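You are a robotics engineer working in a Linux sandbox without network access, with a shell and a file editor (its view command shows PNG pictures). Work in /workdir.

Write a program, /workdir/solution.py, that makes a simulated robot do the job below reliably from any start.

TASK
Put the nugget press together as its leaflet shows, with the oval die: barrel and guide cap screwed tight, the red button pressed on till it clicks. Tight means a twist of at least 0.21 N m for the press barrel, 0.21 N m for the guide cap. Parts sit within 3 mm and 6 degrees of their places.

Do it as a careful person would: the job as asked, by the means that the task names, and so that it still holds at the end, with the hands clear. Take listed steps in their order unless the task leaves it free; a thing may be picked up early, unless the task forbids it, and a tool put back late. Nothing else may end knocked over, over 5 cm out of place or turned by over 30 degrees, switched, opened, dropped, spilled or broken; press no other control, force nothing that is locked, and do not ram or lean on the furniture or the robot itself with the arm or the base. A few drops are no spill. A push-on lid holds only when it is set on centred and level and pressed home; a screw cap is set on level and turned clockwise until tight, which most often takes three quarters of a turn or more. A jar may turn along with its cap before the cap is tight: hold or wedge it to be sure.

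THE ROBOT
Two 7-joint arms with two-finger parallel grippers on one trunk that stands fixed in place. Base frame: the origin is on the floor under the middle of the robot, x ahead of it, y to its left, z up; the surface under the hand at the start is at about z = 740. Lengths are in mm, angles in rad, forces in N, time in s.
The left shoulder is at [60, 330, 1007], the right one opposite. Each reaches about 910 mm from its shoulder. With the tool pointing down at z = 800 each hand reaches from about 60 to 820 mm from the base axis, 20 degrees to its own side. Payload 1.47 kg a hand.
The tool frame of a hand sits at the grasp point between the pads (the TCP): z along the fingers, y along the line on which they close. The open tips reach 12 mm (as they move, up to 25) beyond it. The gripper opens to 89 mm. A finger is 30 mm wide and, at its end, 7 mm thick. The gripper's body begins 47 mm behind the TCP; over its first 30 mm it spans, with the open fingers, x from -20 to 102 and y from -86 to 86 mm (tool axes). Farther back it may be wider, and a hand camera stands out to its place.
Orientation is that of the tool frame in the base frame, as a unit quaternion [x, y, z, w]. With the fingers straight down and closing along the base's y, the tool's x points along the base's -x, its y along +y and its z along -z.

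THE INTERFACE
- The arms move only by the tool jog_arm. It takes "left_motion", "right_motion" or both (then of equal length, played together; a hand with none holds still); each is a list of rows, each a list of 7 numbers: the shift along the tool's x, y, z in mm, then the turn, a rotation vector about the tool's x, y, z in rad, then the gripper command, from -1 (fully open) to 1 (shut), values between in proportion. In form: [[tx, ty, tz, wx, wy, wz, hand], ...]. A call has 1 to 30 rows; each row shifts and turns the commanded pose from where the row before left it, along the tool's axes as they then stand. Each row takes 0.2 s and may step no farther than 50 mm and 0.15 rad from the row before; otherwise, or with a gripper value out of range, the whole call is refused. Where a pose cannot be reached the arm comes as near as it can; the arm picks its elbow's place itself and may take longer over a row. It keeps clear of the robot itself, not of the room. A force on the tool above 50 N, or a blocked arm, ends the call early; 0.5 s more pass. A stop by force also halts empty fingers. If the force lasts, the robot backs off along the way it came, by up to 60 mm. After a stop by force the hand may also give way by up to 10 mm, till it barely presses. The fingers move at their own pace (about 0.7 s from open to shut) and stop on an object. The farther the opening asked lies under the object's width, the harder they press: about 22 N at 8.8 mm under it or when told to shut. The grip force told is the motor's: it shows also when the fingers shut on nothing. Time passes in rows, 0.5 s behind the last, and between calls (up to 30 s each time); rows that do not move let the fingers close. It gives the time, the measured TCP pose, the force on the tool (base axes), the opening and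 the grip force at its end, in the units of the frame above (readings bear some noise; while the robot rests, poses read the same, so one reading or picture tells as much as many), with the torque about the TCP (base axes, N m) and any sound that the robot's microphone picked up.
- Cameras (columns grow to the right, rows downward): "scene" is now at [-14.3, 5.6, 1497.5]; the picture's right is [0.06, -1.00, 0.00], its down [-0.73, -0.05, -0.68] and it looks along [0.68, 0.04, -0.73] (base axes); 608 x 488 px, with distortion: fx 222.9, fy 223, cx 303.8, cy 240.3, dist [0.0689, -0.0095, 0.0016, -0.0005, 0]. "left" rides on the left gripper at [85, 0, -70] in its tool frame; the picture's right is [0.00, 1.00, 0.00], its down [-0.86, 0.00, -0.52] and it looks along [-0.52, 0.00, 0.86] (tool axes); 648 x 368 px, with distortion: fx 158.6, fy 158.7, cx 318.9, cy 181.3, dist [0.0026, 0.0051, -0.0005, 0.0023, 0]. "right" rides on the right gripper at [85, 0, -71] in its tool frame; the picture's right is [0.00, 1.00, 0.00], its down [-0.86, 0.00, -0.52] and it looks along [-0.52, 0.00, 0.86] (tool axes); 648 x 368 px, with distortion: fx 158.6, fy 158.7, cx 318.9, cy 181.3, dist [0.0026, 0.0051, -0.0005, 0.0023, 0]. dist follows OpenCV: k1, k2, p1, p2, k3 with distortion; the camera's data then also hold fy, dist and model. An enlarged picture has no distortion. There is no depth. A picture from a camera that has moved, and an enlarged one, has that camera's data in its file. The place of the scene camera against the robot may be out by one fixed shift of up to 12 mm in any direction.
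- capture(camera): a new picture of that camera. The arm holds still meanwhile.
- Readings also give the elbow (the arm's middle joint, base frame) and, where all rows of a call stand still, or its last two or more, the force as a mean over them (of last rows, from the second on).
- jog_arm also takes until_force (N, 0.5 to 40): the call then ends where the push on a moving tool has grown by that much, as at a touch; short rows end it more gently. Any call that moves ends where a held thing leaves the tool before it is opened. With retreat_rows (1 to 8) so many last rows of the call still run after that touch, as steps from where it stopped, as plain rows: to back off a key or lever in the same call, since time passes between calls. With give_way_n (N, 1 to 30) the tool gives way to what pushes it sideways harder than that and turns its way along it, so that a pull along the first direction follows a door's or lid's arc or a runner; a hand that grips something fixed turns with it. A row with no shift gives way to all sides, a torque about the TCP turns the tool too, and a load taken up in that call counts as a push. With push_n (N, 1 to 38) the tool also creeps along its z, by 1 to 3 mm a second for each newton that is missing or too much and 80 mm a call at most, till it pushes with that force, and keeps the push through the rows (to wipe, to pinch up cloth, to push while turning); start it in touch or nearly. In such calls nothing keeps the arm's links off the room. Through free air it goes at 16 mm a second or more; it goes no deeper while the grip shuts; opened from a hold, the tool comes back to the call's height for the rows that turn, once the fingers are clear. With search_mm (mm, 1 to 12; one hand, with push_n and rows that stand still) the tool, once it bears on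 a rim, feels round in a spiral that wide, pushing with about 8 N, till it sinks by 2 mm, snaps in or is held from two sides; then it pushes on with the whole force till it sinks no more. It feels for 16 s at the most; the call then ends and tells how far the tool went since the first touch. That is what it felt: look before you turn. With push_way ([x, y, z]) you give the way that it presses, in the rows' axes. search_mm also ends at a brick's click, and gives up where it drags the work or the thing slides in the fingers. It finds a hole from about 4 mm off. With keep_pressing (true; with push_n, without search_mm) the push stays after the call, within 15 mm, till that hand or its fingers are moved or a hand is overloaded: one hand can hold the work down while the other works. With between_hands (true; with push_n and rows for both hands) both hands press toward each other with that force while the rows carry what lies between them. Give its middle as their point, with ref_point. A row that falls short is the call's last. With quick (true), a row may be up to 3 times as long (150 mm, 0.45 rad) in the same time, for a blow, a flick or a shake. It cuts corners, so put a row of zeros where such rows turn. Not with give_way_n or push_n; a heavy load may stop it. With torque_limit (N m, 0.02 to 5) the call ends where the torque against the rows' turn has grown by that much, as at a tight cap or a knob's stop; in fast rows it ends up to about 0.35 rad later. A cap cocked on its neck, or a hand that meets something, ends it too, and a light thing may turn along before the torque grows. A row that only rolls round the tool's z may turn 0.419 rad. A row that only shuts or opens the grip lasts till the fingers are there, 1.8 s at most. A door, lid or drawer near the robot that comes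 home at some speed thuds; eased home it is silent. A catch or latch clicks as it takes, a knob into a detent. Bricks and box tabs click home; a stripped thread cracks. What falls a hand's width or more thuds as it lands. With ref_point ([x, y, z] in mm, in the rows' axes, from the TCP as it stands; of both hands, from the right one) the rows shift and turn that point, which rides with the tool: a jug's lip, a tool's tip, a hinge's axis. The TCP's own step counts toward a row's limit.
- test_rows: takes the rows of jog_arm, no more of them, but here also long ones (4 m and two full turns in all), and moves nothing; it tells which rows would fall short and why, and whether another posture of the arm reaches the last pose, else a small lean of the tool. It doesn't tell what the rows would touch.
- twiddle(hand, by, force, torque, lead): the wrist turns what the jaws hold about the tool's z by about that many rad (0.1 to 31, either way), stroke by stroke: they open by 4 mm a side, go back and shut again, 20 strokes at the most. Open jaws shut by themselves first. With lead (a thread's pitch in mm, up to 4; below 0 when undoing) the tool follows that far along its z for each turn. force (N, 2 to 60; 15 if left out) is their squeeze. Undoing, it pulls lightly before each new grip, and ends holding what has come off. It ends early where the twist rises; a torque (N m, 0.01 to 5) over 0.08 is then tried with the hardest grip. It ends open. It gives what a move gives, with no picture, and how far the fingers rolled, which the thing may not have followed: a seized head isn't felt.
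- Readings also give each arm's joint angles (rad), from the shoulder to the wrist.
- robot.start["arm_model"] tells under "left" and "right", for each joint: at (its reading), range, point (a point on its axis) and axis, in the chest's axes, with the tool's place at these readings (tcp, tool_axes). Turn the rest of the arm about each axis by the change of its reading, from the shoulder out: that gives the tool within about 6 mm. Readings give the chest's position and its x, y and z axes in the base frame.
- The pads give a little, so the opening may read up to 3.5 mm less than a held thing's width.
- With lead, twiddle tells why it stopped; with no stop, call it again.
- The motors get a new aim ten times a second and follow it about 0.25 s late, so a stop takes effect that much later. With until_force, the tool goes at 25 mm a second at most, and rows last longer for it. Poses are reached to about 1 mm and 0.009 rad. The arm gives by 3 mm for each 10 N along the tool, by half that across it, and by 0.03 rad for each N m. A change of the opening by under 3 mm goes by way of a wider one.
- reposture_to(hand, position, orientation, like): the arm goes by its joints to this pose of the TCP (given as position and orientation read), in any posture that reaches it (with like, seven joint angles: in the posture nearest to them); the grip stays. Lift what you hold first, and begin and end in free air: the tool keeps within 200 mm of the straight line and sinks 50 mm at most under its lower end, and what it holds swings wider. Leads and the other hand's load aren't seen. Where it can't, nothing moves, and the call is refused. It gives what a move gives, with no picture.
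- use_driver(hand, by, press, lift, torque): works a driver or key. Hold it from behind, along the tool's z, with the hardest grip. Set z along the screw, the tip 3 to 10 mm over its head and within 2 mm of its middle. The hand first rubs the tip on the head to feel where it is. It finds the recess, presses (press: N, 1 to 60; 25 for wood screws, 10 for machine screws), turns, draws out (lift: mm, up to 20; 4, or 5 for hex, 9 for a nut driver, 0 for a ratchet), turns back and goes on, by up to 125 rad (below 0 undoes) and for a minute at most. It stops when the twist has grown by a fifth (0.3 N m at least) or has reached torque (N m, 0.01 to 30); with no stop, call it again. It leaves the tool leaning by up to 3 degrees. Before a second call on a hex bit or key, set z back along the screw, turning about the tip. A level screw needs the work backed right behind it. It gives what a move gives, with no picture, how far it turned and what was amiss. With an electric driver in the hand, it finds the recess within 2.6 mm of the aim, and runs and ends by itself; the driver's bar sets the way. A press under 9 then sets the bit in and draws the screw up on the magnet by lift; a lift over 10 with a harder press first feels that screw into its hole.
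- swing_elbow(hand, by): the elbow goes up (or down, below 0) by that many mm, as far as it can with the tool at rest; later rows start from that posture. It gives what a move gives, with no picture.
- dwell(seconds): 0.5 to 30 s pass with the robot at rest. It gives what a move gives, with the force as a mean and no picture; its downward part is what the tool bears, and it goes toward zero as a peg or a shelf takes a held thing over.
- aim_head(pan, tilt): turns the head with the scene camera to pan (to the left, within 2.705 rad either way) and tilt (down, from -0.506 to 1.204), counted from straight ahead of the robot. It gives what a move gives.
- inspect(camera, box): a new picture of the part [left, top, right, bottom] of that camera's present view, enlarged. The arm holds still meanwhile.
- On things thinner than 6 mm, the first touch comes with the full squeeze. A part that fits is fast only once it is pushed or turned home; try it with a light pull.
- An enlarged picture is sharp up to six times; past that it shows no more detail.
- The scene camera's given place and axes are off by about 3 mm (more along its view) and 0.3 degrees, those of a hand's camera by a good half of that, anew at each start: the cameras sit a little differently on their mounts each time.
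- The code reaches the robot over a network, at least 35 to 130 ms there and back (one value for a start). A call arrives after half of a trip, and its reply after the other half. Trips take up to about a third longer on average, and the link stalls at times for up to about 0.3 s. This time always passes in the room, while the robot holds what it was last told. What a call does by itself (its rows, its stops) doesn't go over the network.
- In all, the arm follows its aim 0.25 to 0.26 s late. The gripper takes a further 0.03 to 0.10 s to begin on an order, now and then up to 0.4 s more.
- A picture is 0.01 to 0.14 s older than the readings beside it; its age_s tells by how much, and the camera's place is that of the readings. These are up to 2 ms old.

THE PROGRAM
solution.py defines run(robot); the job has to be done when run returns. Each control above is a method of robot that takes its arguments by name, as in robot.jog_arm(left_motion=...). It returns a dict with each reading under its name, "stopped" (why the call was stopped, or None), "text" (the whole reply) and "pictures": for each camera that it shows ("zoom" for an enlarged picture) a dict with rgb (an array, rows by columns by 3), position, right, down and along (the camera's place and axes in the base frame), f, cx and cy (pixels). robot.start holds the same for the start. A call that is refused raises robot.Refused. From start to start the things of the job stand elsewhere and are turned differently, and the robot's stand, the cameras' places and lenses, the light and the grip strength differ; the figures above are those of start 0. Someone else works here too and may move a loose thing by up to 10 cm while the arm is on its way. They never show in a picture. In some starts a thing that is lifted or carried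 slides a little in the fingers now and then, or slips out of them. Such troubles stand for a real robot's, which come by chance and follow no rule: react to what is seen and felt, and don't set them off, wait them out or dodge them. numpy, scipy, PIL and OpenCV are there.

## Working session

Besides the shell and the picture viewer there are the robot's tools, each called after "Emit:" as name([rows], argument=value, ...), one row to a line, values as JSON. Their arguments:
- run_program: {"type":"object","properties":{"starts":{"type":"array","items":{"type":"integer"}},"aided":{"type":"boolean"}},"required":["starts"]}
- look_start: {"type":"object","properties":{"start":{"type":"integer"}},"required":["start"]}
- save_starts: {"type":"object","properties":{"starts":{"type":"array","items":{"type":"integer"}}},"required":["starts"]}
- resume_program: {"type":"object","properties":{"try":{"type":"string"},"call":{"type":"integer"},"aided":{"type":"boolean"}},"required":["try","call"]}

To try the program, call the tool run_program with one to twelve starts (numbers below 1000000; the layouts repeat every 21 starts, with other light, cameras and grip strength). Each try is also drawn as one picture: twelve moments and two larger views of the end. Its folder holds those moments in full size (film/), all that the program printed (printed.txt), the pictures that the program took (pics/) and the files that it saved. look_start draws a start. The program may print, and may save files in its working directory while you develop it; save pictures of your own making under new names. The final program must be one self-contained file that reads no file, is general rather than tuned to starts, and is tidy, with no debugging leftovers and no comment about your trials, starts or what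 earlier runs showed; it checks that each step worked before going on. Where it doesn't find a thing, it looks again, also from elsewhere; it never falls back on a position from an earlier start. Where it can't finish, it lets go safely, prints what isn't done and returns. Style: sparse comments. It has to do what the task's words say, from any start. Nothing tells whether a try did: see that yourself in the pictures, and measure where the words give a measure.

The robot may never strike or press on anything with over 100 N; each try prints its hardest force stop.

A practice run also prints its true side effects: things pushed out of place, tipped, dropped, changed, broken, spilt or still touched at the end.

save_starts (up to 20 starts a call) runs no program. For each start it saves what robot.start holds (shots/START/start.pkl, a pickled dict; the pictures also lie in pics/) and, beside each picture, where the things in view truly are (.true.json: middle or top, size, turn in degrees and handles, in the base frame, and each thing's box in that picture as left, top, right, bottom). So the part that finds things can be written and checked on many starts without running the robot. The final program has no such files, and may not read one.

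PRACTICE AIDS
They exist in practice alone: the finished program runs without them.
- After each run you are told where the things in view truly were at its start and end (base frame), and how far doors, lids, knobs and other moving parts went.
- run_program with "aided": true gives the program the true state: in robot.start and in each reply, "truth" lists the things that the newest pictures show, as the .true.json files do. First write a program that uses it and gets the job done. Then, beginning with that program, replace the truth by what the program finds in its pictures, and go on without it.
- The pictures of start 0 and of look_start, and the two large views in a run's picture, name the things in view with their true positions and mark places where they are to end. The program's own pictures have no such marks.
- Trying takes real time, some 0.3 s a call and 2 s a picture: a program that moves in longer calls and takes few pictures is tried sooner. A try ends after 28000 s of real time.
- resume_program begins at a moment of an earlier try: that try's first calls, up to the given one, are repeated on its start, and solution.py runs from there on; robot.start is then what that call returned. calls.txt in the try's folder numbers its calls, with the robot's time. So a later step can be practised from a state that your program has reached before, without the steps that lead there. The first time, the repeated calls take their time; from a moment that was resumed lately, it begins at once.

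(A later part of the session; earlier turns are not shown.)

```bash
cd /workdir; cat src/a_geom.py src/b_models.py
```

```text
"""Assembles the nugget press: pan, oval die, barrel, piston, cap, sleeve, handle, button.

Things are found by fitting edge models to enlarged pictures. The press stands too far away for an
upright hand, so the hands work leaning forward, with their cameras looking down on what they hold.
Lengths are in mm and angles in degrees.
"""
import itertools
from collections import Counter
from contextlib import suppress
from dataclasses import dataclass, replace
from functools import cache, cached_property

import cv2
import numpy as np
from scipy.spatial.transform import Rotation

TABLE = 740.0
UP = np.array([0.0, 0.0, 1.0])
SIDE = {"left": 1, "right": -1}


# ---------------------------------------------------------------- poses

def shift(x=0.0, y=0.0, z=0.0):
    pose = np.eye(4)
    pose[:3, 3] = x, y, z
    return pose


def spin(rotvec):
    pose = np.tile(np.eye(4), (*np.shape(rotvec)[:-1], 1, 1))
    pose[..., :3, :3] = Rotation.from_rotvec(rotvec, degrees=True).as_matrix()
    return pose


def yaw(angle):
    return spin(np.multiply.outer(angle, [0, 0, 1]))


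def pitch(angle):
    return spin(np.multiply.outer(angle, [0, 1, 0]))


def inv(pose):
    return np.linalg.inv(pose)


def place(pose):
    return pose[..., :3, 3].copy()


def carry(pose, points):
    """Points moved by a pose, or by each of a stack of poses."""
    origin = place(pose) if pose.ndim == 2 else place(pose)[:, None]
    return np.asarray(points, float) @ pose[..., :3, :3].swapaxes(-1, -2) + origin


def about(point, turn):
    return shift(*point) @ turn @ shift(*-np.asarray(point, float))


def heading(pose):
    return np.degrees(np.arctan2(pose[1, 0], pose[0, 0]))


def tilt(pose):
    return np.degrees(np.arccos(np.clip(pose[..., 2, 2], -1, 1)))


def turn_between(a, b):
    return Rotation.from_matrix(a[:3, :3].T @ b[:3, :3]).as_rotvec(degrees=True)


def blend(a, b, share):
    pose = a @ spin(np.multiply.outer(share, turn_between(a, b)))
    pose[..., :3, 3] = place(a) + np.multiply.outer(share, place(b) - place(a))
    return pose


def raised(pose, height):
    return shift(z=height) @ pose


def turned(pose, pivot, angle):
    return about(pivot, yaw(angle)) @ pose


def wrap(angle, period=360):
    return (angle + period / 2) % period - period / 2


def ramp(value, start, full):
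    return np.clip((value - start) / (full - start), 0, 1)


def norm(vectors):
    return np.linalg.norm(vectors, axis=-1)


def unit(vectors):
    return vectors / np.maximum(norm(vectors), 1e-9)[..., None]


# ---------------------------------------------------------------- shapes
# A shape has a signed distance and edges: rows of point, tangent and the radius it is rounded by.

def loop(outline, z, spacing, radius=0.0):
    closed = np.vstack([outline, outline[:1]])
    along = np.r_[0, np.cumsum(norm(np.diff(closed, axis=0)))]
    at = np.linspace(0, along[-1], max(16, int(along[-1] / spacing)), endpoint=False)

    def sample(s):
        s = s % along[-1]
        return np.c_[np.interp(s, along, closed[:, 0]), np.interp(s, along, closed[:, 1]), np.full(len(s), z)]

    return np.c_[sample(at), unit(sample(at + 0.5) - sample(at - 0.5)), np.full(len(at), radius)]


def ellipse(a, b):
    t = np.linspace(0, 2 * np.pi, 180, endpoint=False)
    return np.c_[a * np.cos(t), b * np.sin(t)]


def extruded(flat, z, z0, z1):
    high = np.abs(z - (z0 + z1) / 2) - (z1 - z0) / 2
    return np.minimum(np.maximum(flat, high), 0) + np.hypot(np.maximum(flat, 0), np.maximum(high, 0))


class Lathe:
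    """A closed (radius, height) profile, turned. Corners listed in `faint` give no edge."""

    def __init__(self, *profile, faint=()):
        self.profile, self.faint = np.array(profile, float), faint

    def distance(self, p):
        r, z = np.hypot(p[..., 0], p[..., 1]), p[..., 2]
        least, inside = np.inf, False
        for (r0, z0), (r1, z1) in zip(self.profile, np.roll(self.profile, -1, 0)):
            if r0 == r1 == 0:
                continue
            t = np.clip(((r - r0) * (r1 - r0) + (z - z0) * (z1 - z0)) / ((r1 - r0) ** 2 + (z1 - z0) ** 2), 0, 1)
            least = np.minimum(least, np.hypot(r - r0 - t * (r1 - r0), z - z0 - t * (z1 - z0)))
            if z0 != z1:
                inside = inside ^ (((z0 > z) != (z1 > z)) & (r < r0 + (z - z0) * (r1 - r0) / (z1 - z0)))
        return np.where(inside, -least, least)

    def edges(self, spacing):
        rows = [loop(ellipse(r, r), z, spacing) for i, (r, z) in enumerate(self.profile)
                if r > 0 and i not in self.faint]
        for (r0, z0), (r1, z1) in zip(self.profile, self.profile[1:]):
            if r0 == r1 > 0 and z1 > z0:
                rows += [[[0, 0, z, 0, 0, 1, r0]] for z in np.arange(z0 + spacing / 2, z1, spacing)]
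        return np.vstack(rows)


class Slab:
    """A box with its upright corners rounded by `corner` and all edges by `fillet`; its foot or top may be faint."""

    def __init__(self, x, y, z, corner=0.0, fillet=0.0, faint=()):
        self.middle, self.faint = np.array([np.mean(x), np.mean(y)]), faint
        self.corner, self.fillet, self.z = max(corner, fillet), fillet, z
        self.core = np.array([np.ptp(x), np.ptp(y)]) / 2 - self.corner

    def distance(self, p):
        q = np.abs(p[..., :2] - self.middle) - self.core
        flat = norm(np.maximum(q, 0)) + np.minimum(q.max(-1), 0) - self.corner + self.fillet
        return extruded(flat, p[..., 2], self.z[0] + self.fillet, self.z[1] - self.fillet) - self.fillet

    def edges(self, spacing):
        t = np.radians(np.arange(2.5, 360, 5))
        ring = np.c_[np.cos(t), np.sin(t)]
        outline = self.middle + np.sign(ring) * self.core + ring * (self.corner - self.fillet + 1e-3)
        levels = self.z[0] + self.fillet, self.z[1] - self.fillet
        return np.vstack([loop(outline, z, spacing, self.fillet) for i, z in enumerate(levels) if i not in self.faint])


class Bore:
    """An upright hole of elliptic section."""

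    def __init__(self, a, b, z):
        self.a, self.b, self.z = a, b, z

    def distance(self, p):
        flat = (np.hypot(p[..., 0] / self.a, p[..., 1] / self.b) - 1) * min(self.a, self.b)
        return extruded(flat, p[..., 2], self.z[0] - 2, self.z[1] + 2)

    def edges(self, spacing):
        return np.vstack([loop(ellipse(self.a, self.b), z, spacing / 2) for z in self.z])


class Thing:
    """A rigid thing with its origin on its axis, at its foot.

    `paint` gives colours at points of its skin, `marks` those that show only while it lies about.
    `period` is the turn after which it looks the same again, 0 if it is round; it `flips` if it has no right way up.
    """

    def __init__(self, name, solids, holes=(), paint=(), marks=(), period=0, flips=False, spacing=3.0):
        self.name, self.solids, self.holes, self.spacing = name, solids, holes, spacing
        self.paint, self.marks, self.period, self.flips = paint, marks, period, flips
        edges = np.vstack([shape.edges(spacing) for shape in (*solids, *holes)])
        rounded = edges[edges[:, 6] > 0]
        self.edges = np.vstack([edges, rounded * [1, 1, 1, 1, 1, 1, -1]])
        reach = np.abs(edges[:, 6:]) * np.sqrt(1 - np.minimum(edges[:, 3:6] ** 2, 1))
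        self.low, self.high = (edges[:, :3] - reach).min(0), (edges[:, :3] + reach).max(0)
        self.middle, self.radius = (self.low + self.high) / 2, norm(self.high - self.low) / 2

    def distance(self, p):
        d = np.min([solid.distance(p) for solid in self.solids], 0)
        for hole in self.holes:
            d = np.maximum(d, -hole.distance(p))
        return d

    @cached_property
    def skin(self):
        """Points all over the surface, in random order, so that the first few stand for all."""
        points = filled(zip(self.low, self.high), self.spacing / 2)
        return np.random.default_rng(0).permutation(points[np.abs(self.distance(points)) < self.spacing / 4])

    def tidy(self, pose):
        """Of the poses that look alike, the one that is the right way up and has its y axis level."""
        if self.flips and tilt(pose) > 90:
            pose = pose @ about(self.middle, pitch(180))
        if not self.period and 3 < tilt(pose) < 177:
            pose = pose @ yaw(np.degrees(np.arctan2(-pose[2, 1], -pose[2, 0])))
        return pose


def dots(radius, z, count=12):
    t = np.linspace(0, 2 * np.pi, count, endpoint=False)
    return [(radius * np.cos(a), radius * np.sin(a), z) for a in t]


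def lattice(xs, ys, zs):
    return np.stack(np.meshgrid(xs, ys, zs, indexing="ij"), -1).reshape(-1, 3).astype(float)


def filled(box, spacing):
    return lattice(*(np.linspace(low, high, int(np.ceil((high - low) / spacing)) + 1) for low, high in box))


def faces(boxes, spacing):
    """Points all over the faces of boxes."""
    blocks = [(filled(box, spacing), np.array(box)) for box in boxes]
    return np.vstack([points[np.any(points[..., None] == box, axis=(1, 2))] for points, box in blocks])


def clearance(points, things, enough=30):
    """The least distance from the points to the (thing, pose) pairs, if that is less than enough."""
    for thing, pose in things:
        local = carry(inv(pose), points)
        local = local[np.all((local > thing.low - enough) & (local < thing.high + enough), 1)]
        if len(local):
            enough = min(enough, thing.distance(local).min())
    return enough


class Relief:
    """The heights of the things on the table, on a 2 mm grid, each widened by a margin."""

    def __init__(self, things, margin=0):
        self.heights = np.full((550, 800), TABLE, np.float32)
        for thing, pose in things:
            points = carry(pose, thing.skin)
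            np.maximum.at(self.heights, self.cells(points), points[:, 2])
        self.heights = cv2.dilate(self.heights, cv2.getStructuringElement(cv2.MORPH_ELLIPSE, (margin | 1,) * 2))

    @staticmethod
    def cells(points):
        return np.clip(points[..., 0] / 2, 0, 549).astype(int), np.clip(points[..., 1] / 2 + 400, 0, 799).astype(int)

    def under(self, points):
        return self.heights[self.cells(points)]

    def rise(self, points):
        """How far a set of points has to rise to rest on top."""
        return np.max(self.under(points) - points[..., 2], -1)

# ---------------------------------------------------------------- the kit

STAND = Thing("stand", [
    Lathe((21, 46), (41, 46), (43, 48), (43, 62), (41, 64), (30.7, 64), (28.7, 62), (28.7, 55), (27.1, 55),
          (27.1, 50), (21, 50), faint=(0, 6, 7, 8)),
    Slab((-75, 55), (-65, 65), (0, 14), 16, 2),
    Slab((-15, 15), (41, 56), (10, 62), 2, 2), Slab((-15, 15), (-56, -41), (10, 62), 2, 2)],
    paint=[("red", dots(35, 64) + list(lattice([-62, -50], [-52, 52], [14])))], period=360, spacing=4)
PAN = Thing("catch pan",
            [Slab((-42, 42), (-37.8, 37.8), (0, 20.7), 8.5), Slab((-62, -42), (-11.5, 11.5), (14.5, 15.5), faint=(0,)),
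             Slab((-68.8, -61.4), (-13.8, 13.8), (6.5, 23), 1.5, 1.5)],
            [Slab((-41, 41), (-36.8, 36.8), (1, 20.7), 7.5, faint=(0,)),
             Slab((-35.5, 35.5), (-33.5, 33.5), (2.2, 23), 3.7, faint=(1,))],
            [("black", lattice([-66, -64], [-9, 0, 9], [23])),
             ("steel", [*lattice([-20, 20], [-20, 20], [2]), *lattice([-55, -49], [-5, 5], [15.5])])], period=360)
DIE = Thing("oval die", [Lathe((0, 0), (26.5, 0), (26.5, 6), (0, 6))], [Bore(19, 13.2, (0, 6))],
            [("yellow", dots(23, 6))], [("plain", dots(4, 3, 6))], period=180, flips=True)
NOODLE_DIE = Thing("noodle die", DIE.solids, paint=DIE.paint, flips=True)
BOARD = Thing("die board", [Slab((-85, 85), (-36, 36), (0, 7), 1, 1), Slab((-78, 78), (15, 21), (6, 14.5)),
                            Slab((-78, 78), (-21, -15), (6, 14.5))],
              paint=[("wood", lattice([-75, 0, 75], [-30, 30], [7]))], period=180, spacing=6)
BARREL = Thing("barrel", [Lathe((25.5, 0), (27.5, 0), (27.5, 8), (29.5, 10), (29.5, 26), (28, 27.7), (28, 65),
                                (27, 66), (25.5, 66), faint=(2, 3, 6))],
               paint=[("steel", dots(26, 66) + dots(28, 45))])
PISTON = Thing("piston", [Lathe((0, 0), (23, 0), (24, 1), (24, 14), (5, 14), (5, 120), (3.4, 122), (0, 122),
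                                faint=(1,))],
               marks=[("white", dots(17, 14))])
CAP = Thing("guide cap", [Lathe((28.5, 0), (31.3, 0), (31.3, 10.7), (29.6, 12.5), (17, 12.5), (17, 25), (16, 26),
                                (5.5, 26), (5.5, 9), (28.5, 9), faint=(4, 5))],
            paint=[("black", dots(24, 12.5) + dots(11, 26))])
SLEEVE = Thing("sleeve", [Lathe((6.6, 0), (9.5, 0), (9.5, 14), (6.6, 14), (5.6, 13), (5.6, 1))],
               paint=[("green", dots(8, 14) + dots(9.5, 7))], flips=True, spacing=1.5)
HANDLE = Thing("handle", [Slab((-53.8, 53.8), (-11.3, 11.3), (0, 14), 6.5, 3.5)], [Bore(5.6, 5.6, (0, 14))],
               [("wood", lattice([-44, -28, -12, 12, 28, 44], [-5, 5], [13]))], [("dark", dots(2, 14, 4))],
               period=180, flips=True)
BUTTON = Thing("button", [Lathe((5.5, 0), (10.5, 0), (10.5, 12), (8, 15.5), (0, 15.5), (0, 10), (5.5, 10))],
               paint=[("red", dots(5, 15.5, 6) + dots(10.5, 6))], spacing=1.5)
LEAFLET = Thing("leaflet", [Slab((0, 310), (-213, 213), (-3, 0), faint=(0,))],
                [Slab((7.5, 303), (-203.7, 203.7), (-0.1, 0), faint=(0,))], period=360, spacing=7)
NEIGHBOURS = Thing("other kits", [Slab((-260, 130), (-600, -300), (0, 45)), Slab((-260, 130), (275, 600), (0, 45)),
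                                  Slab((-260, 130), (385, 600), (0, 105))], spacing=50)


# ---------------------------------------------------------------- the hand

def tip_depth(opening):
    return np.interp(opening, [20, 40, 60, 75, 89], [25, 23.5, 20, 16.5, 12])


def finger_boxes(opening):
    y, z = opening / 2, tip_depth(opening)
    half = [((-15, 15), (y, y + 7), (z - 38, z)), ((-9, 9), (y + 7, y + 14), (z - 40, z - 7)),
            ((-14, 14), (y + 1, y + 22), (z - 56, z - 38)), ((-8, 8), (y + 14, y + 43), (z - 85, z - 48))]
    return half + [(x, (-y[1], -y[0]), z) for x, y, z in half]


PALM = [((-22, 22), (-46, 46), (-80, -47)), ((-36, 36), (-46, 46), (-150, -80))]
CAMERA_AND_WRIST = [((66, 103), (-15, 15), (-100, -55)), ((-45, 45), (-45, 45), (-290, -150))]


@cache
def hand_skin(opening, spacing=10):
    return faces(finger_boxes(opening) + PALM + CAMERA_AND_WRIST, spacing)
```

```bash
cd /workdir; cat src/d_motion.py
```

```text
# ---------------------------------------------------------------- moving

class Trouble(Exception):
    """A step did not go as planned."""


class FellShort(Trouble):
    """An arm did not reach a pose."""


class Lost(Trouble):
    """A part cannot be found or cannot be taken."""


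@dataclass(eq=False)
class Grip:
    thing: Thing
    pose: np.ndarray  # of the tool, in the thing's frame
    width: float
    cost: float = 0.0

    @property
    def opening(self):
        return min(self.width + 22, max(self.width + 12, 80))


def leaning(azimuth, lean):
    """The tool's axes with the fingers leaning toward the azimuth and the camera on the far side."""
    return yaw(azimuth) @ pitch(-lean) @ np.diag([1.0, -1, -1, 1])


def azimuth_of(tool):
    return wrap(np.degrees(np.arctan2(tool[..., 1, 1], tool[..., 0, 1])) + 90)


def stretch(side, tool):
    """The distance from the shoulder to the wrist; the arm is straight at 649."""
    along = tool[..., :3, 2]
    arm = np.array([60, 330 * SIDE[side], 1007]) - place(tool) + 246.8 * along
    return np.hypot(np.sum(arm * along, -1), norm(np.cross(arm, along)) - 76)


def twist(side, tool):
    """How far the hand is turned from the way its arm points."""
    return abs(wrap(azimuth_of(tool) - np.degrees(np.arctan2(tool[1, 3] - 330 * SIDE[side], tool[0, 3] - 60))))


def paced(poses, speed, turn):
    """Poses along a line of poses, at most `speed` and `turn` apart, easing in and out."""
    along = np.cumsum([0] + [max(norm(place(b) - place(a)) / speed, norm(turn_between(a, b)) / turn, 1e-6)
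                             for a, b in zip(poses, poses[1:])])
    ticks = np.arange(1, np.ceil(along[-1]) + 3)
    steps = np.minimum(np.minimum(ticks, ticks[::-1]), 3)
    at = np.interp(np.cumsum(steps) / steps.sum() * along[-1], along, np.arange(len(poses)))
    legs = np.minimum(at.astype(int), len(poses) - 2)
    return [blend(poses[leg], poses[leg + 1], value - leg) for leg, value in zip(legs, at)]


def overpass(corners, body, relief, floor):
    """The lowest way along the corners on which the body's points stay above the floor and clear of all things."""
    path = [corners[0]]
    for a, b in zip(corners, corners[1:]):
        count = 1 + int(max(norm(place(b)[:2] - place(a)[:2]) / 12, norm(turn_between(a, b)) / 6))
        path.extend(blend(a, b, np.arange(1, count + 1) / count))
    path = np.array(path)
    points = carry(path, body)
    heights = path[:, 2, 3] + np.maximum(relief.rise(points) + 15, floor - points[..., 2].min(1))
    heights[[0, -1]] = np.maximum(heights, path[:, 2, 3])[[0, -1]]
    heights = np.minimum(np.maximum.accumulate(heights), np.maximum.accumulate(heights[::-1])[::-1])
    apart = np.abs(np.subtract.outer(np.arange(len(path)), np.arange(len(path))))
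    path[:, 2, 3] = np.max(heights - 25 * np.maximum(apart - 1, 0), 1)
    return np.array([corners[0], *path, corners[-1]])


def courses(side, start, goal, things, opening, load=None):
    """Ways up, across and down, the best of each kind first. A load goes low and round things rather than over them."""
    body, relief = hand_skin(opening, 18), Relief(things, 13)
    if load:
        body = np.vstack([body, carry(inv(load.pose), load.thing.skin[:300])])

    def way(*vias):
        return overpass([start, *vias, goal], body, relief, TABLE + (15 if load else 85))

    def cost(path):
        risk = np.ones(len(path))
        if load:
            points = carry(path @ inv(load.pose), load.thing.skin[:30])
            risk += (points[..., 2].min(1) - TABLE) / 20 + 3 * np.any(relief.under(points) > TABLE + 3, 1)
        steps = np.maximum(norm(np.diff(place(path), axis=0)), 8)
        return steps @ (risk[1:] + risk[:-1]) + 500 * np.sum(np.maximum(stretch(side, path) - 634, 0))

    def detours(kind):
        low, high = sorted([start[1, 3], goal[1, 3]])
        paths = []
        for corner in lattice(np.arange(515, 700, 35), np.clip(np.arange(low - 70, high + 71, 35), -300, 340), [0]):
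            before, after = (norm(place(end)[:2] - corner[:2]) for end in (start, goal))
            share = before / (before + after)
            vias = blend(start, goal, np.array({"even": [share], "early": [1], "late": [0], "upright": [0, 1]}[kind]))
            if kind == "upright":
                vias = np.array([leaning(azimuth_of(via), 10) for via in vias])
            vias[:, :3, 3] = *corner[:2], 0
            paths.append(way(*vias))
        return sorted(paths, key=cost)[:9:4]

    direct = way()
    simple = not load and stretch(side, direct).max() < 634
    if simple:
        yield direct
    even, early = detours("even"), detours("early")
    yield from sorted([even[0], early[0]] + [direct] * (not simple), key=cost)
    late, erect = detours("late"), detours("upright")
    yield from sorted([late[0], erect[0]], key=cost)
    yield from sorted(even[1:] + early[1:] + late[1:] + erect[1:], key=cost)


def thinned(path, count=22):
    return [*path[::len(path) // count + 1], path[-1]]


class Rig:
    """The robot with its latest readings and what is known about its cameras."""

    def __init__(self, robot):
        self.robot, self.readings = robot, robot.start
        self.hands = {side: Hand(self, side) for side in SIDE}
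        self.lenses = dict(robot.start["pictures"])
        self.mounts = {side: inv(hand.pose) @ camera_pose(self.lenses[side]) for side, hand in self.hands.items()}
        self.mounts["scene"] = np.eye(4)
        self.greys = {}

    def call(self, control, **arguments):
        try:
            reply = getattr(self.robot, control)(**arguments)
        except self.robot.Refused as refusal:
            raise Trouble(f"{control} was refused: {refusal}") from refusal
        if "left_position" in reply:
            self.readings = reply
        return reply

    def aim_head(self, pan, down):
        self.call("aim_head", pan=float(np.radians(pan)), tilt=float(np.radians(down)))
        self.lenses["scene"] = self.call("capture", camera="scene")["pictures"]["scene"]

    def view(self, camera, point, radius):
        """An enlarged picture of what lies within the radius of a point."""
        self.call("dwell", seconds=0.6)
        hand, lens = self.hands.get(camera), self.lenses[camera]
        carrier = hand.pose if hand else camera_pose(lens)
        local = carry(inv(carrier @ self.mounts[camera]), point) + radius * np.array([[-1, -1, 0], [1, 1, 0]])
        local[:, 2] = np.maximum(local[:, 2], norm(local[:, :2]) / 2.5)
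        corners, size = pixel(lens, local), np.array(lens["rgb"].shape[1::-1])
        half = np.clip(np.max(np.ptp(corners, axis=0) / size), 1 / 6, 1) * size / 2
        centre = np.clip(corners.mean(0), half, size - half)
        box = [int(value) for value in (*(centre - half), *(centre + half))]
        picture = self.call("inspect", camera=camera, box=box)["pictures"]["zoom"]
        view = View(picture, camera, carrier, self.mounts[camera], [(carrier, hand.width)] if hand else [])
        view.grey = self.greys.setdefault(camera, view.table_colour(point))
        return view


class Hand:
    def __init__(self, rig, side):
        self.rig, self.side = rig, side
        self.opening, self.load, self.parked = 89.0, None, False
        self.home = shift(400, 480 * SIDE[side], 1000) @ leaning(-15 * SIDE[side], 20)

    def read(self, name):
        return np.array(self.rig.readings[f"{self.side}_{name}"], float)

    @property
    def pose(self):
        turn = Rotation.from_quat(self.read("orientation"))
        return shift(*self.read("position")) @ spin(turn.as_rotvec(degrees=True))

    @property
    def held(self):
        """The pose of the thing in the fingers."""
        return self.pose @ inv(self.load.pose)

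    @property
    def width(self):
        return float(self.read("grip_width"))

    @property
    def push(self):
        """How hard the hand presses down."""
        return float(self.read("contact_force")[2])

    def rows(self, path):
        grip = 1 - 2 * self.opening / 89
        return [[float(value) for value in (*place(inv(a) @ b), *np.radians(turn_between(a, b)), grip)]
                for a, b in zip([self.pose, *path], path)]

    def follow(self, path, **options):
        """Goes through the poses, a row each; gives why it was stopped, if it was."""
        rows = self.rows([*path, path[-1]])
        for first in range(0, len(rows), 30):
            reply = self.rig.call("jog_arm", **{f"{self.side}_motion": rows[first:first + 30]}, **options)
            self.parked = False
            if self.load and self.width < 0.6 * self.load.width:
                raise Trouble(f"the {self.load.thing.name} slipped from the fingers")
            if reply["stopped"]:
                return reply["stopped"]
        if norm(place(self.pose) - place(path[-1])) > 8 and "out of reach" in reply["text"]:
            raise FellShort(f"the {self.side} hand fell short")
        return None

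    def move(self, *legs, speed=30):
        """Goes through free air; each leg is a list of poses."""
        path = [self.pose]
        for leg in legs:
            if norm(place(leg[-1]) - place(path[-1])) > 1 or norm(turn_between(path[-1], leg[-1])) > 0.5:
                path += paced([path[-1], *leg], speed, 7)
        why = self.follow(path)
        if why:
            raise Trouble(f"the {self.side} hand was stopped: {why}")

    def feel(self, *poses, force=3.0, speed=4):
        """Goes slowly and stops at a touch; tells whether the way was free."""
        return not self.follow(paced([self.pose, *poses], speed, 3), until_force=force)

    def lift(self, height):
        return self.feel(raised(self.pose, height), force=8, speed=6)

    def settle(self, goal):
        for _ in range(4):
            if norm(place(goal) - place(self.pose)) < 0.55 and norm(turn_between(self.pose, goal)) < 0.7:
                break
            self.feel(blend(self.pose, goal, 0.8), force=8)

    def grip(self, opening):
        if opening != self.opening:
            self.opening = opening
            self.rig.call("jog_arm", **{f"{self.side}_motion": self.rows([self.pose])})

    def go(self, goal, things, then=()):
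        """Takes the first way on which the arm reaches the goal, and after it the other poses; tells if there is one."""
        if norm(place(goal) - place(self.pose)) < 3 and norm(turn_between(self.pose, goal)) < 3:
            return True
        for path in courses(self.side, self.pose, goal, things, round(self.width), self.load):
            if self.reaches([path[1], *thinned(path[2:]), *then]):
                self.move(list(path[1:2]), list(path[2:-1]), list(path[-1:]), speed=20 if self.load else 35)
                return True
            print("   no way", CALLS, self.side, show(goal), LAST[0]["text"][:150].replace("\n", " "))  # DBG
        return False

    def travel(self, goal, things, then=()):
        """Goes to a pose; an empty hand that finds no way takes a fresh posture first."""
        if self.go(goal, things, then):
            return
        if self.load or self.parked:
            raise Trouble(f"the {self.side} hand finds no way")
        self.park(things)
        self.travel(goal, things, then)

    def reaches(self, poses):
        return "fall short" not in self.rig.call("test_rows", **{f"{self.side}_motion": self.rows(poses)})["text"]

    def take_posture(self):
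        """Goes home by the joints, elbow up and wrist in the middle of its roll."""
        self.rig.call("reposture_to", hand=self.side, position=place(self.home).tolist(),
                      orientation=Rotation.from_matrix(self.home[:3, :3]).as_quat().tolist(),
                      like=[0.19, -0.3, 0.0, 2.4, 0.2, 0.5, -0.3])
        self.parked = True

    def park(self, things):
        if self.parked:
            return
        for _ in range(8):
            with suppress(FellShort):
                if self.go(self.home, things) or self.pose[2, 3] > 990 and self.pose[0, 3] < 600:
                    return self.take_posture()
                high = raised(self.pose, max(1000 - self.pose[2, 3], 0))
                self.move([high], [shift(min(560 - high[0, 3], 0)) @ high])
        raise Trouble(f"the {self.side} hand cannot get away")

    def view(self, point, radius):
        return self.rig.view(self.side, point, radius)
```

```bash
cd /workdir; cat src/c_vision.py
```

```text
# ---------------------------------------------------------------- seeing

def pixel(picture, local):
    """Where points given in a camera's own axes fall in its full, distorted picture."""
    x, y = (local[..., :2] / local[..., 2:]).T
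    k1, k2, p1, p2, k3 = picture["dist"]
    r2 = x * x + y * y
    gain = 1 + r2 * (k1 + r2 * (k2 + r2 * k3))
    x, y = x * gain + 2 * p1 * x * y + p2 * (r2 + 2 * x * x), y * gain + 2 * p2 * x * y + p1 * (r2 + 2 * y * y)
    return np.array([picture["cx"] + picture["f"] * x, picture["cy"] + picture["f"] * y]).T


def camera_pose(picture):
    pose = shift(*picture["position"])
    pose[:3, :3] = Rotation.from_matrix(np.c_[picture["right"], picture["down"], picture["along"]]).as_matrix()
    return pose


def hidden(eye, hands, points, things, own=None):
    """Which points lie behind one of the (tool, opening) hands or one of the (thing, pose) pairs."""
    rays = unit(eye - points)
    blocked = np.zeros(len(points), bool)
    for tool, opening in hands:
        start, way = carry(inv(tool), points)[:, None], (rays @ tool[:3, :3])[:, None] + 1e-9
        boxes = np.array(finger_boxes(opening) + PALM)
        ends = (boxes[..., 0] - 0.8 - start) / way, (boxes[..., 1] + 0.8 - start) / way
        enter, leave = np.minimum(*ends).max(-1), np.maximum(*ends).min(-1)
        blocked |= np.any((leave > np.maximum(enter, 0)) & (enter < norm(eye - points)[:, None]), 1)
    for thing, pose in things:
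        start, way = carry(inv(pose), points), rays @ pose[:3, :3]
        nearest = np.maximum(np.sum((thing.middle - start) * way, 1), 0)
        todo = np.flatnonzero(~blocked & (norm(start + way * nearest[:, None] - thing.middle) < thing.radius))
        end = np.minimum(nearest + thing.radius, norm(eye - points))
        gone = np.maximum(nearest - thing.radius, 0) + (0 if thing is own else 1.5)
        margin = -0.2 if thing is own else 0.3
        while len(todo):
            d = thing.distance(start[todo] + way[todo] * gone[todo, None])
            blocked[todo[d < margin]] = True
            gone[todo] += np.maximum(d, 0.8)
            todo = todo[(d >= margin) & (gone[todo] < end[todo])]
    return blocked


class View:
    """An enlarged picture from a camera at `carrier @ mount`, with the hands that may hide things in it."""

    def __init__(self, picture, camera, carrier, mount, hands=()):
        self.camera, self.carrier, self.hands, self.grey = camera, carrier, hands, None
        self.pose = carrier @ mount
        self.f, self.centre = picture["f"], np.array([picture["cx"], picture["cy"]])
        self.rgb = np.asarray(picture["rgb"], np.float32)
        self.size = np.array(self.rgb.shape[1::-1])
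        self.log = np.log(self.rgb + 25)
        self.smooth = cv2.GaussianBlur(self.log, (0, 0), 0.8)
        self.maps = {"new": np.ones(self.rgb.shape[:2], np.float32)}

    def project(self, points):
        local = (points - self.pose[:3, 3]) @ self.pose[:3, :3]
        return local[..., :2] / np.maximum(local[..., 2:], 1) * self.f + self.centre

    def scale(self, point):
        return self.f / max((point - self.pose[:3, 3]) @ self.pose[:3, 2], 1)

    def shows(self, uv, border=3):
        return np.all((uv >= border) & (uv < self.size - border - 1), -1)

    def sample(self, image, points, offsets, *layer):
        """The image's values at the points, with a row for each offset; 0 outside of the picture."""
        points = ((points - self.pose[:3, 3]) @ self.pose[:3, :3]).T.astype(np.float32)
        offsets = (offsets @ self.pose[:3, :3]).T.astype(np.float32)
        x, y, z = points[:, None] + offsets[..., None]
        gain = np.float32(self.f) / np.maximum(z, 1)
        u, v = ((a * gain + np.float32(c + 0.5)).astype(np.int32) for a, c in zip((x, y), self.centre))
        shown = (u >= 0) & (v >= 0) & (u < self.size[0]) & (v < self.size[1])
        return image[(*layer, v * shown, u * shown)] * shown

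    def table_colour(self, point):
        """The colour of the grey table round a point, to which all other colours are referred."""
        points = lattice(np.arange(-140, 100, 8), np.arange(-200, 201, 8), [0]) + [*point[:2], TABLE]
        uv = self.project(points[~self.hidden(points, ())])
        colours = self.rgb[tuple(uv[self.shows(uv)].astype(int).T[::-1])]
        if len(colours) < 20:
            colours = self.rgb[::8, ::8].reshape(-1, 3)
        saturation = np.ptp(colours, axis=1) / (colours.max(1) + 1)
        return np.median(colours[saturation <= np.median(saturation)], 0) + 1

    def colour(self, name):
        if name not in self.maps:
            rgb = cv2.GaussianBlur(self.rgb, (0, 0), 1.2) / self.grey
            hue, sat, val = cv2.split(cv2.cvtColor(rgb.astype(np.float32), cv2.COLOR_RGB2HSV))

            def tint(middle, width, least):
                return ramp(np.abs(wrap(hue - middle)), width + 8, width) * ramp(sat, least - 0.12, least)

            pale, shade = ramp(sat, 0.42, 0.28), self.smooth.mean(-1)
            size = max(3, int(5 * self.f / (self.pose[2, 3] - TABLE) * abs(self.pose[2, 2])) | 1)
            spotted = cv2.morphologyEx(shade, cv2.MORPH_BLACKHAT, np.ones((size + 2, size + 2), np.uint8))
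            self.maps.update(red=tint(0, 10, 0.4), green=tint(135, 35, 0.27), yellow=tint(44, 12, 0.36),
                             wood=tint(32, 10, 0.3), steel=pale, white=pale * ramp(val, 0.85, 1.15),
                             black=ramp(val, 0.85, 0.6) * ramp(sat, 0.6, 0.45), dark=ramp(val, 0.85, 0.6),
                             plain=ramp(cv2.dilate(spotted, np.ones((size, size), np.uint8)), 0.3, 0.12))
        return self.maps[name]

    def edge_maps(self, blur):
        """For eight directions: how much each pixel looks like an edge that runs across that direction."""
        blur = 2.0 ** round(np.log2(max(blur, 1)))
        if blur not in self.maps:
            gx, gy = (cv2.Sobel(self.smooth, cv2.CV_32F, *d) / 8 for d in ((1, 0), (0, 1)))
            slopes = np.array([norm(gx * np.cos(a) + gy * np.sin(a)) for a in np.arange(8) * np.pi / 8], np.float32)
            strength = slopes / (slopes + 0.03)
            strength = np.maximum(strength - np.roll(strength, 4, 0), 0)
            spread = np.ones((int(blur) // 2 * 2 + 1,) * 2, np.uint8)
            self.maps[blur] = np.array([cv2.GaussianBlur(cv2.dilate(s, spread), (0, 0), blur / 2) for s in strength])
        return self.maps[blur]

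    def compare(self, earlier):
        """Makes "new" a colour: that of whatever has changed since an earlier picture of the same place."""
        change = cv2.GaussianBlur(self.log - earlier.log, (0, 0), 1.5)
        change -= np.median(change, (0, 1))
        self.maps["new"] = cv2.dilate(ramp(np.abs(change).max(-1), 0.06, 0.14), np.ones((3, 3), np.uint8))

    def hidden(self, points, things, own=None):
        return hidden(place(self.pose), self.hands, points, things, own)

    def outline(self, thing, pose, others=(), every=1):
        """The edge points of a thing that nothing hides, with their pixels and their normals in the picture."""
        edges = thing.edges[::every]
        points, tangents = carry(pose, edges[:, :3]), edges[:, 3:6] @ pose[:3, :3].T
        across = np.cross(tangents, points - place(self.pose))
        radius, away = edges[:, 6:], np.maximum(norm(across), 1e-6)[:, None]
        sine = np.clip(radius / away, -1, 1)
        points = points + radius * (across * np.sqrt(1 - sine ** 2) + np.cross(tangents, across) * sine) / away
        uv = self.project(points)
        slanted = away[:, 0] > np.maximum(0.15 * norm(points - place(self.pose)), 1.2 * np.abs(radius[:, 0]))
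        keep = np.flatnonzero(slanted & (points[:, 2] > TABLE - 3))
        keep = keep[~self.hidden(points[keep], [(thing, pose), *others], thing)]
        run = unit(self.project(points[keep] + 0.1 * tangents[keep]) - uv[keep])
        return points[keep], uv[keep], np.c_[-run[:, 1], run[:, 0]]

    def nearest_edges(self, uv, normals, reach):
        """How far along its normal each pixel is from the best edge near it, and how clear that edge is."""
        steps = np.arange(-np.ceil(reach) - 1.5, np.ceil(reach) + 1.6, 0.5)
        profile = 0
        for side in (-2, 0, 2):
            at = uv[:, None] + normals[:, None] * steps[:, None] + side * (normals[:, None, ::-1] * [1, -1])
            profile = profile + cv2.remap(self.smooth, at.astype(np.float32), None, cv2.INTER_LINEAR,
                                          borderMode=cv2.BORDER_REPLICATE) / 3
        slope, steps = norm(profile[:, 2:] - profile[:, :-2]), steps[1:-1]
        before, here, after = slope[:, :-2], slope[:, 1:-1], slope[:, 2:]
        clear = np.where((here >= before) & (here > after), here ** 2 / (here ** 2 + 0.04 ** 2), 0)
        pick = np.arange(len(uv)), np.argmax(clear * np.exp(-(steps[1:-1] / reach) ** 2), 1)
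        nudge = 0.25 * (before - after)[pick] / np.minimum((before - 2 * here + after)[pick], -1e-6)
        return steps[1:-1][pick[1]] + np.clip(nudge, -0.5, 0.5), clear[pick] * self.shows(uv)

    def pull(self, thing, pose, others, reach):
        """Edge points, the way in space that each is measured along, their misses in mm and their weights."""
        points, uv, normals = self.outline(thing, pose, others)
        if not len(points):
            return points, points, np.zeros(0), np.zeros(0)
        scale = self.scale(points.mean(0))
        reach = max(reach * scale, 1.5)
        miss, clear = self.nearest_edges(uv, normals, reach)
        ways = np.stack([np.sum((self.project(points + 0.1 * axis) - uv) * normals, 1) for axis in np.eye(3)], 1)
        weight = clear / (1 + (2.5 * miss / reach) ** 2) ** 2 / (0.25 ** 2 + (1 / scale) ** 2)
        return points, ways / 0.1 / scale, miss / scale, weight

    def bulk(self, thing, pose):
        """From 0 to 1: the weight of a match, which is less where a thing shows only its end or its rim."""
        ray, scatter = unit(place(self.pose) - place(pose)) @ pose[:3, :3], np.cov(thing.skin[:200].T)
        return (ray @ np.linalg.solve(scatter, ray) * np.linalg.eigvalsh(scatter)[0]) ** (1 / 8)

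    def painted(self, paint, pose, others=(), offsets=np.zeros((1, 3))):
        """The share of a thing's visible paint that has the right colour, at each of the offsets."""
        share = np.ones(len(offsets))
        for name, points in paint:
            points = carry(pose, points)
            points = points[~self.hidden(points, others)]
            if len(points):
                share *= self.sample(self.colour(name), points, offsets).mean(1)
        return share

    def scan(self, thing, pose, offsets, grain, others=(), marks=()):
        """How well a thing matches the picture when it is shifted by each of the offsets."""
        score = self.painted([*thing.paint, *marks], pose, others, offsets)
        worth = np.flatnonzero(score > 0.35)
        points, _, normals = self.outline(thing, pose, others, 3) if len(worth) else ([], [], [])
        result = np.zeros(len(offsets))
        if len(points) >= 8:
            bins = np.round(np.arctan2(normals[:, 1], normals[:, 0]) / np.pi * 8).astype(int) % 8
            maps = self.edge_maps(grain * self.scale(points.mean(0)))
            hits = self.sample(maps, points, offsets[worth], bins)
            result[worth] = hits.sum(1) / (len(points) + 6) * (0.5 + 0.5 * score[worth])
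        return result

    def match(self, thing, pose, others=()):
        """From 0 to 1: how much of a thing's outline lies on edges, given that its colour is there."""
        points, uv, normals = self.outline(thing, pose, others)
        if len(points) < 15:
            return 0.0
        near = max(0.3 * self.scale(points.mean(0)), 0.8)
        miss, clear = self.nearest_edges(uv, normals, 1.5 * near)
        return float(np.sum(clear * (np.abs(miss) < near)) / (len(points) + 10)
                     * ramp(self.painted(thing.paint, pose, others)[0], 0.1, 0.6))


def sensitivity(points, ways, frame):
    """How each measure changes with shifts along, and turns about, the axes of a frame."""
    axes = frame[:3, :3]
    return np.c_[ways @ axes, np.radians(np.cross(points - place(frame), ways) @ axes)]


def nudged(frame, step):
    return frame @ shift(*step[:3]) @ spin(step[3:])


def refine(views, thing, pose, slack, others=(), axes=None, reaches=(1.8, 1.2, 0.8, 0.5, 0.5)):
    """Fits a thing's pose. `slack` tells how far it may be out along and about the axes (the base's by default)."""
    prior, total = np.diag(1 / np.maximum(slack, 1e-3) ** 2), np.zeros(6)
    for reach in reaches:
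        frame = np.eye(4) if axes is None else axes.copy()
        frame[:3, 3] = carry(pose, thing.middle)
        normal, rhs = prior.copy(), -prior @ total
        for view in views:
            points, ways, miss, weight = view.pull(thing, pose, others, reach)
            rows = sensitivity(points, ways, frame)
            normal += (rows.T * weight) @ rows
            rhs += (rows.T * weight) @ miss
        step = np.linalg.solve(normal, rhs)
        total += step
        pose = nudged(frame, step) @ inv(frame) @ pose
    return pose


def best(results):
    return max(results, key=lambda result: result[0], default=(0.0, None))


def best_of(views, thing, starts, slack, others=(), axes=None):
    """Refines each of the starting poses and gives the best (match, pose)."""
    poses = [refine(views, thing, pose, slack, others, axes) for pose in starts]
    return best((np.mean([view.match(thing, pose, others) for view in views]), pose) for pose in poses)


def spread(x, y, z, grain):
    return lattice(*(grain * np.arange(-np.ceil(half / grain), np.ceil(half / grain) + 1) for half in (x, y, z)))


def peaks(views, thing, pose, offsets, grain, others=(), count=1, marks=()):
    """The best few (score, pose) among the shifts of a pose."""
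    scores, found = np.mean([view.scan(thing, pose, offsets, grain, others, marks) for view in views], 0), []
    while len(found) < count and scores.max() > 0:
        offset = offsets[scores.argmax()]
        found.append((scores.max(), shift(*offset) @ pose))
        scores[norm(offsets - offset) < 3 * grain] = 0
    return found


def ranked(results):
    return [pose for _, pose in sorted(results, key=lambda result: -result[0])]


def shortlist(results, thing, others, at_one_place):
    """The best dozen poses in which a thing is clear of the others."""
    poses = []
    for pose in ranked(results):
        middle = carry(pose, thing.middle)
        if (sum(norm(middle - carry(other, thing.middle)) < 6 + thing.radius / 4 for other in poses) < at_one_place
                and all(norm(carry(at, other.middle) - middle) > 4 for other, at in others)
                and clearance(carry(pose, thing.edges[:, :3]), others, 0) > -2.5 - (tilt(pose) > 3) * thing.radius / 10):
            poses.append(pose)
        if len(poses) == 12:
            break
    return poses


def tiles(view, middle, span, grain):
    """Cuts an area into patches in which a thing looks alike: their centres, and the offsets that fill one."""
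    counts = np.ceil(10 * np.asarray(span) / norm(place(view.pose) - middle) - 0.5).clip(1).astype(int)
    half = np.asarray(span) / counts
    centres = lattice(*(size * np.arange(1 - count, count, 2) for size, count in zip(half, counts)), [0])
    return centres + [*middle[:2], 0], spread(*half, 0, grain)


FLAT, FREE = np.array([5.0, 5, 0, 0, 0, 8]), np.array([3.0, 3, 2, 5, 5, 8])


def upright(thing, z=TABLE, within=180):
    if not thing.period:
        return [shift(z=z)]
    within, step = min(within, thing.period / 2), min(12.0, 280 / thing.radius)
    return list(shift(z=z) @ yaw(np.linspace(-within, within, 2 * int(within / step + 0.9) + 1)))


def search(view, thing, rests, middle, span, others=()):
    """The best (match, pose) of a thing within `span` (x, y) of `middle`; `rests` are its poses at the origin."""
    grain = 2.0 if thing.radius < 50 else 3.0
    centres, offsets = tiles(view, middle, span, grain)
    found = [result for centre, rest in itertools.product(centres, rests)
             for result in peaks([view], thing, shift(*centre) @ rest, offsets, grain,
                                 others if max(span) < 30 else (), 3, thing.marks)]
    coarse = shortlist(found, thing, others, 3)
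    fine = [result for pose in coarse for result in peaks([view], thing, pose, spread(4, 4, 0, 0.7), 0.7, others, 2)]
    return best_of([view], thing, ranked(fine)[:5] + coarse[:1], FLAT, others)


@cache
def tumbles(thing):
    """All ways in which a thing may lie, with its middle at the origin, each with the points of its underside."""
    found = []
    for angle in range(0, 46 if thing is PAN else 91 if thing.flips else 181, 15):
        ways = np.linspace(0, 360, max(1, round(24 * np.sin(np.radians(angle)))), endpoint=False)
        for way, twist in itertools.product(ways, range(0, thing.period or 1, 15)):
            pose = yaw(way) @ pitch(angle) @ yaw(twist - way) @ shift(*-thing.middle)
            points = carry(pose, thing.skin[:3000])
            points = points[np.argsort(points[:, 2])]
            lowest = np.unique(np.floor(points[:, :2] / (thing.radius / 6)) @ [1, 1000], return_index=True)[1]
            found.append((pose, points[lowest].astype(np.float32)))
    return found


def climb(views, thing, pose, others):
    """Turns and shifts a pose, in ever smaller steps, for as long as it matches better."""
    for grain in np.geomspace(max(thing.radius / 14, 1), 0.7, 3 if thing.radius > 25 else 2):
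        offsets = spread(2 * grain, 2 * grain, grain, grain)
        turns = spin(np.vstack([np.zeros(3), np.eye(3), -np.eye(3)]) * 100 * grain / thing.radius)
        score = 0
        for _ in range(4):
            better, moved = best(result for turn in turns for result in peaks(
                views, thing, about(carry(pose, thing.middle), turn) @ pose, offsets, grain, others))
            if better < score + 0.004:
                break
            score, pose = better, moved
    return pose


def sway(offsets, gaps):
    """How far a thing's middle could sink by tipping over, from its points' offsets and the gaps under them."""
    return -np.min([np.max(offsets[:, :2] @ way - gaps, -1) for way in ellipse(0.35, 0.35)[::30]], 0)


def steadiness(thing, pose, others):
    """From 0 to 1: whether a thing could rest in a pose, neither afloat nor sunk into something."""
    points = carry(pose, thing.skin[:1500])
    gaps = np.min([points[:, 2] - TABLE, *(other.distance(carry(inv(at), points)) for other, at in others)], 0)
    off = max(abs(gaps.min()), sway(points - carry(pose, thing.middle), gaps) - thing.radius / 25)
    return ramp(off, 9, 3)


def rummage(views, thing, middle, span, others):
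    """Like search, for a thing that may have fallen on anything, any way up; gives all (match, pose) worth a look."""
    relief, grain, near = Relief(others, 3), max(2.0, thing.radius / 14), max(span) < 60
    centres, offsets = tiles(views[0], middle, span, grain)
    traces, found, fresh = [], [], [("new", thing.skin[:24])]
    for view in views:
        trace = view.colour("new") * (view.colour(thing.paint[0][0]) if thing.paint else 1)
        trace = cv2.erode(trace, np.ones((3, 3), np.uint8))
        traces.append(cv2.dilate(trace, np.ones((int(1.4 * thing.radius * view.scale(middle)),) * 2, np.uint8)))
    for centre in centres:
        spots = centre + offsets
        spots[:, 2] = relief.under(spots) + thing.radius / 3
        traced = sum(view.sample(trace, spots, np.zeros((1, 3)))[0] for view, trace in zip(views, traces)) > 0.7
        spots = spots[traced, :2].astype(np.float32)
        for pose, underside in tumbles(thing) if len(spots) else ():
            gaps = underside[:, 2] - relief.under(underside[:, :2] + spots[:, None])
            heights = -gaps.min(1)
            rests = np.c_[spots, heights][sway(underside, gaps + heights[:, None]) < 2 + thing.radius / 25]
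            if len(rests):
                mean = np.median(rests, 0)
                found += [(score * views[0].bulk(thing, at), at) for score, at in peaks(
                    views, thing, shift(*mean) @ pose, rests - mean, grain, others if near else (), 2, fresh)]
    results = [best_of(views, thing, [climb(views, thing, pose, others)], FREE if len(views) > 1 else FLAT, others)
               for pose in shortlist(found, thing, others, 12 if near else 3)]
    return [(match * views[0].painted(fresh, pose, others)[0] * max(view.bulk(thing, pose) for view in views)
             * (0.4 + 0.6 * steadiness(thing, pose, others)), pose) for match, pose in results]


def calibrate(sightings, thing, pose, mounts):
    """Fits a thing's place together with the cameras' mounts, from views and the pose that each one suggests."""
    cameras = sorted({view.camera for view in sightings})
    prior = np.diag(1 / np.maximum(np.r_[4 * FLAT, np.tile([3, 3, 4, 0.2, 0.2, 0.2], len(cameras))], 1e-3) ** 2)
    total = np.zeros(len(prior))
    for reach in (0.7, 1.0, 0.7, 0.5, 0.5):
        normal, rhs = prior.copy(), -prior @ total
        for view, seen in sightings.items():
            seen = pose if total.any() else seen
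            points, ways, miss, weight = view.pull(thing, seen, (), reach)
            miss = miss + np.sum(ways * (points - carry(pose @ inv(seen), points)), 1)
            rows = np.zeros((len(points), len(prior)))
            column = 6 + 6 * cameras.index(view.camera)
            rows[:, :6] = sensitivity(points, ways, pose)
            rows[:, column:column + 6] = -sensitivity(points, ways, view.pose)
            normal += (rows.T * weight) @ rows
            rhs += (rows.T * weight) @ miss
        step = np.linalg.solve(normal, rhs)
        total += step
        pose = nudged(pose, step[:6])
        for camera, part in zip(cameras, step[6:].reshape(-1, 6)):
            mounts[camera] = nudged(mounts[camera], part)
        for view in sightings:
            view.pose = view.carrier @ mounts[view.camera]
    return pose
```

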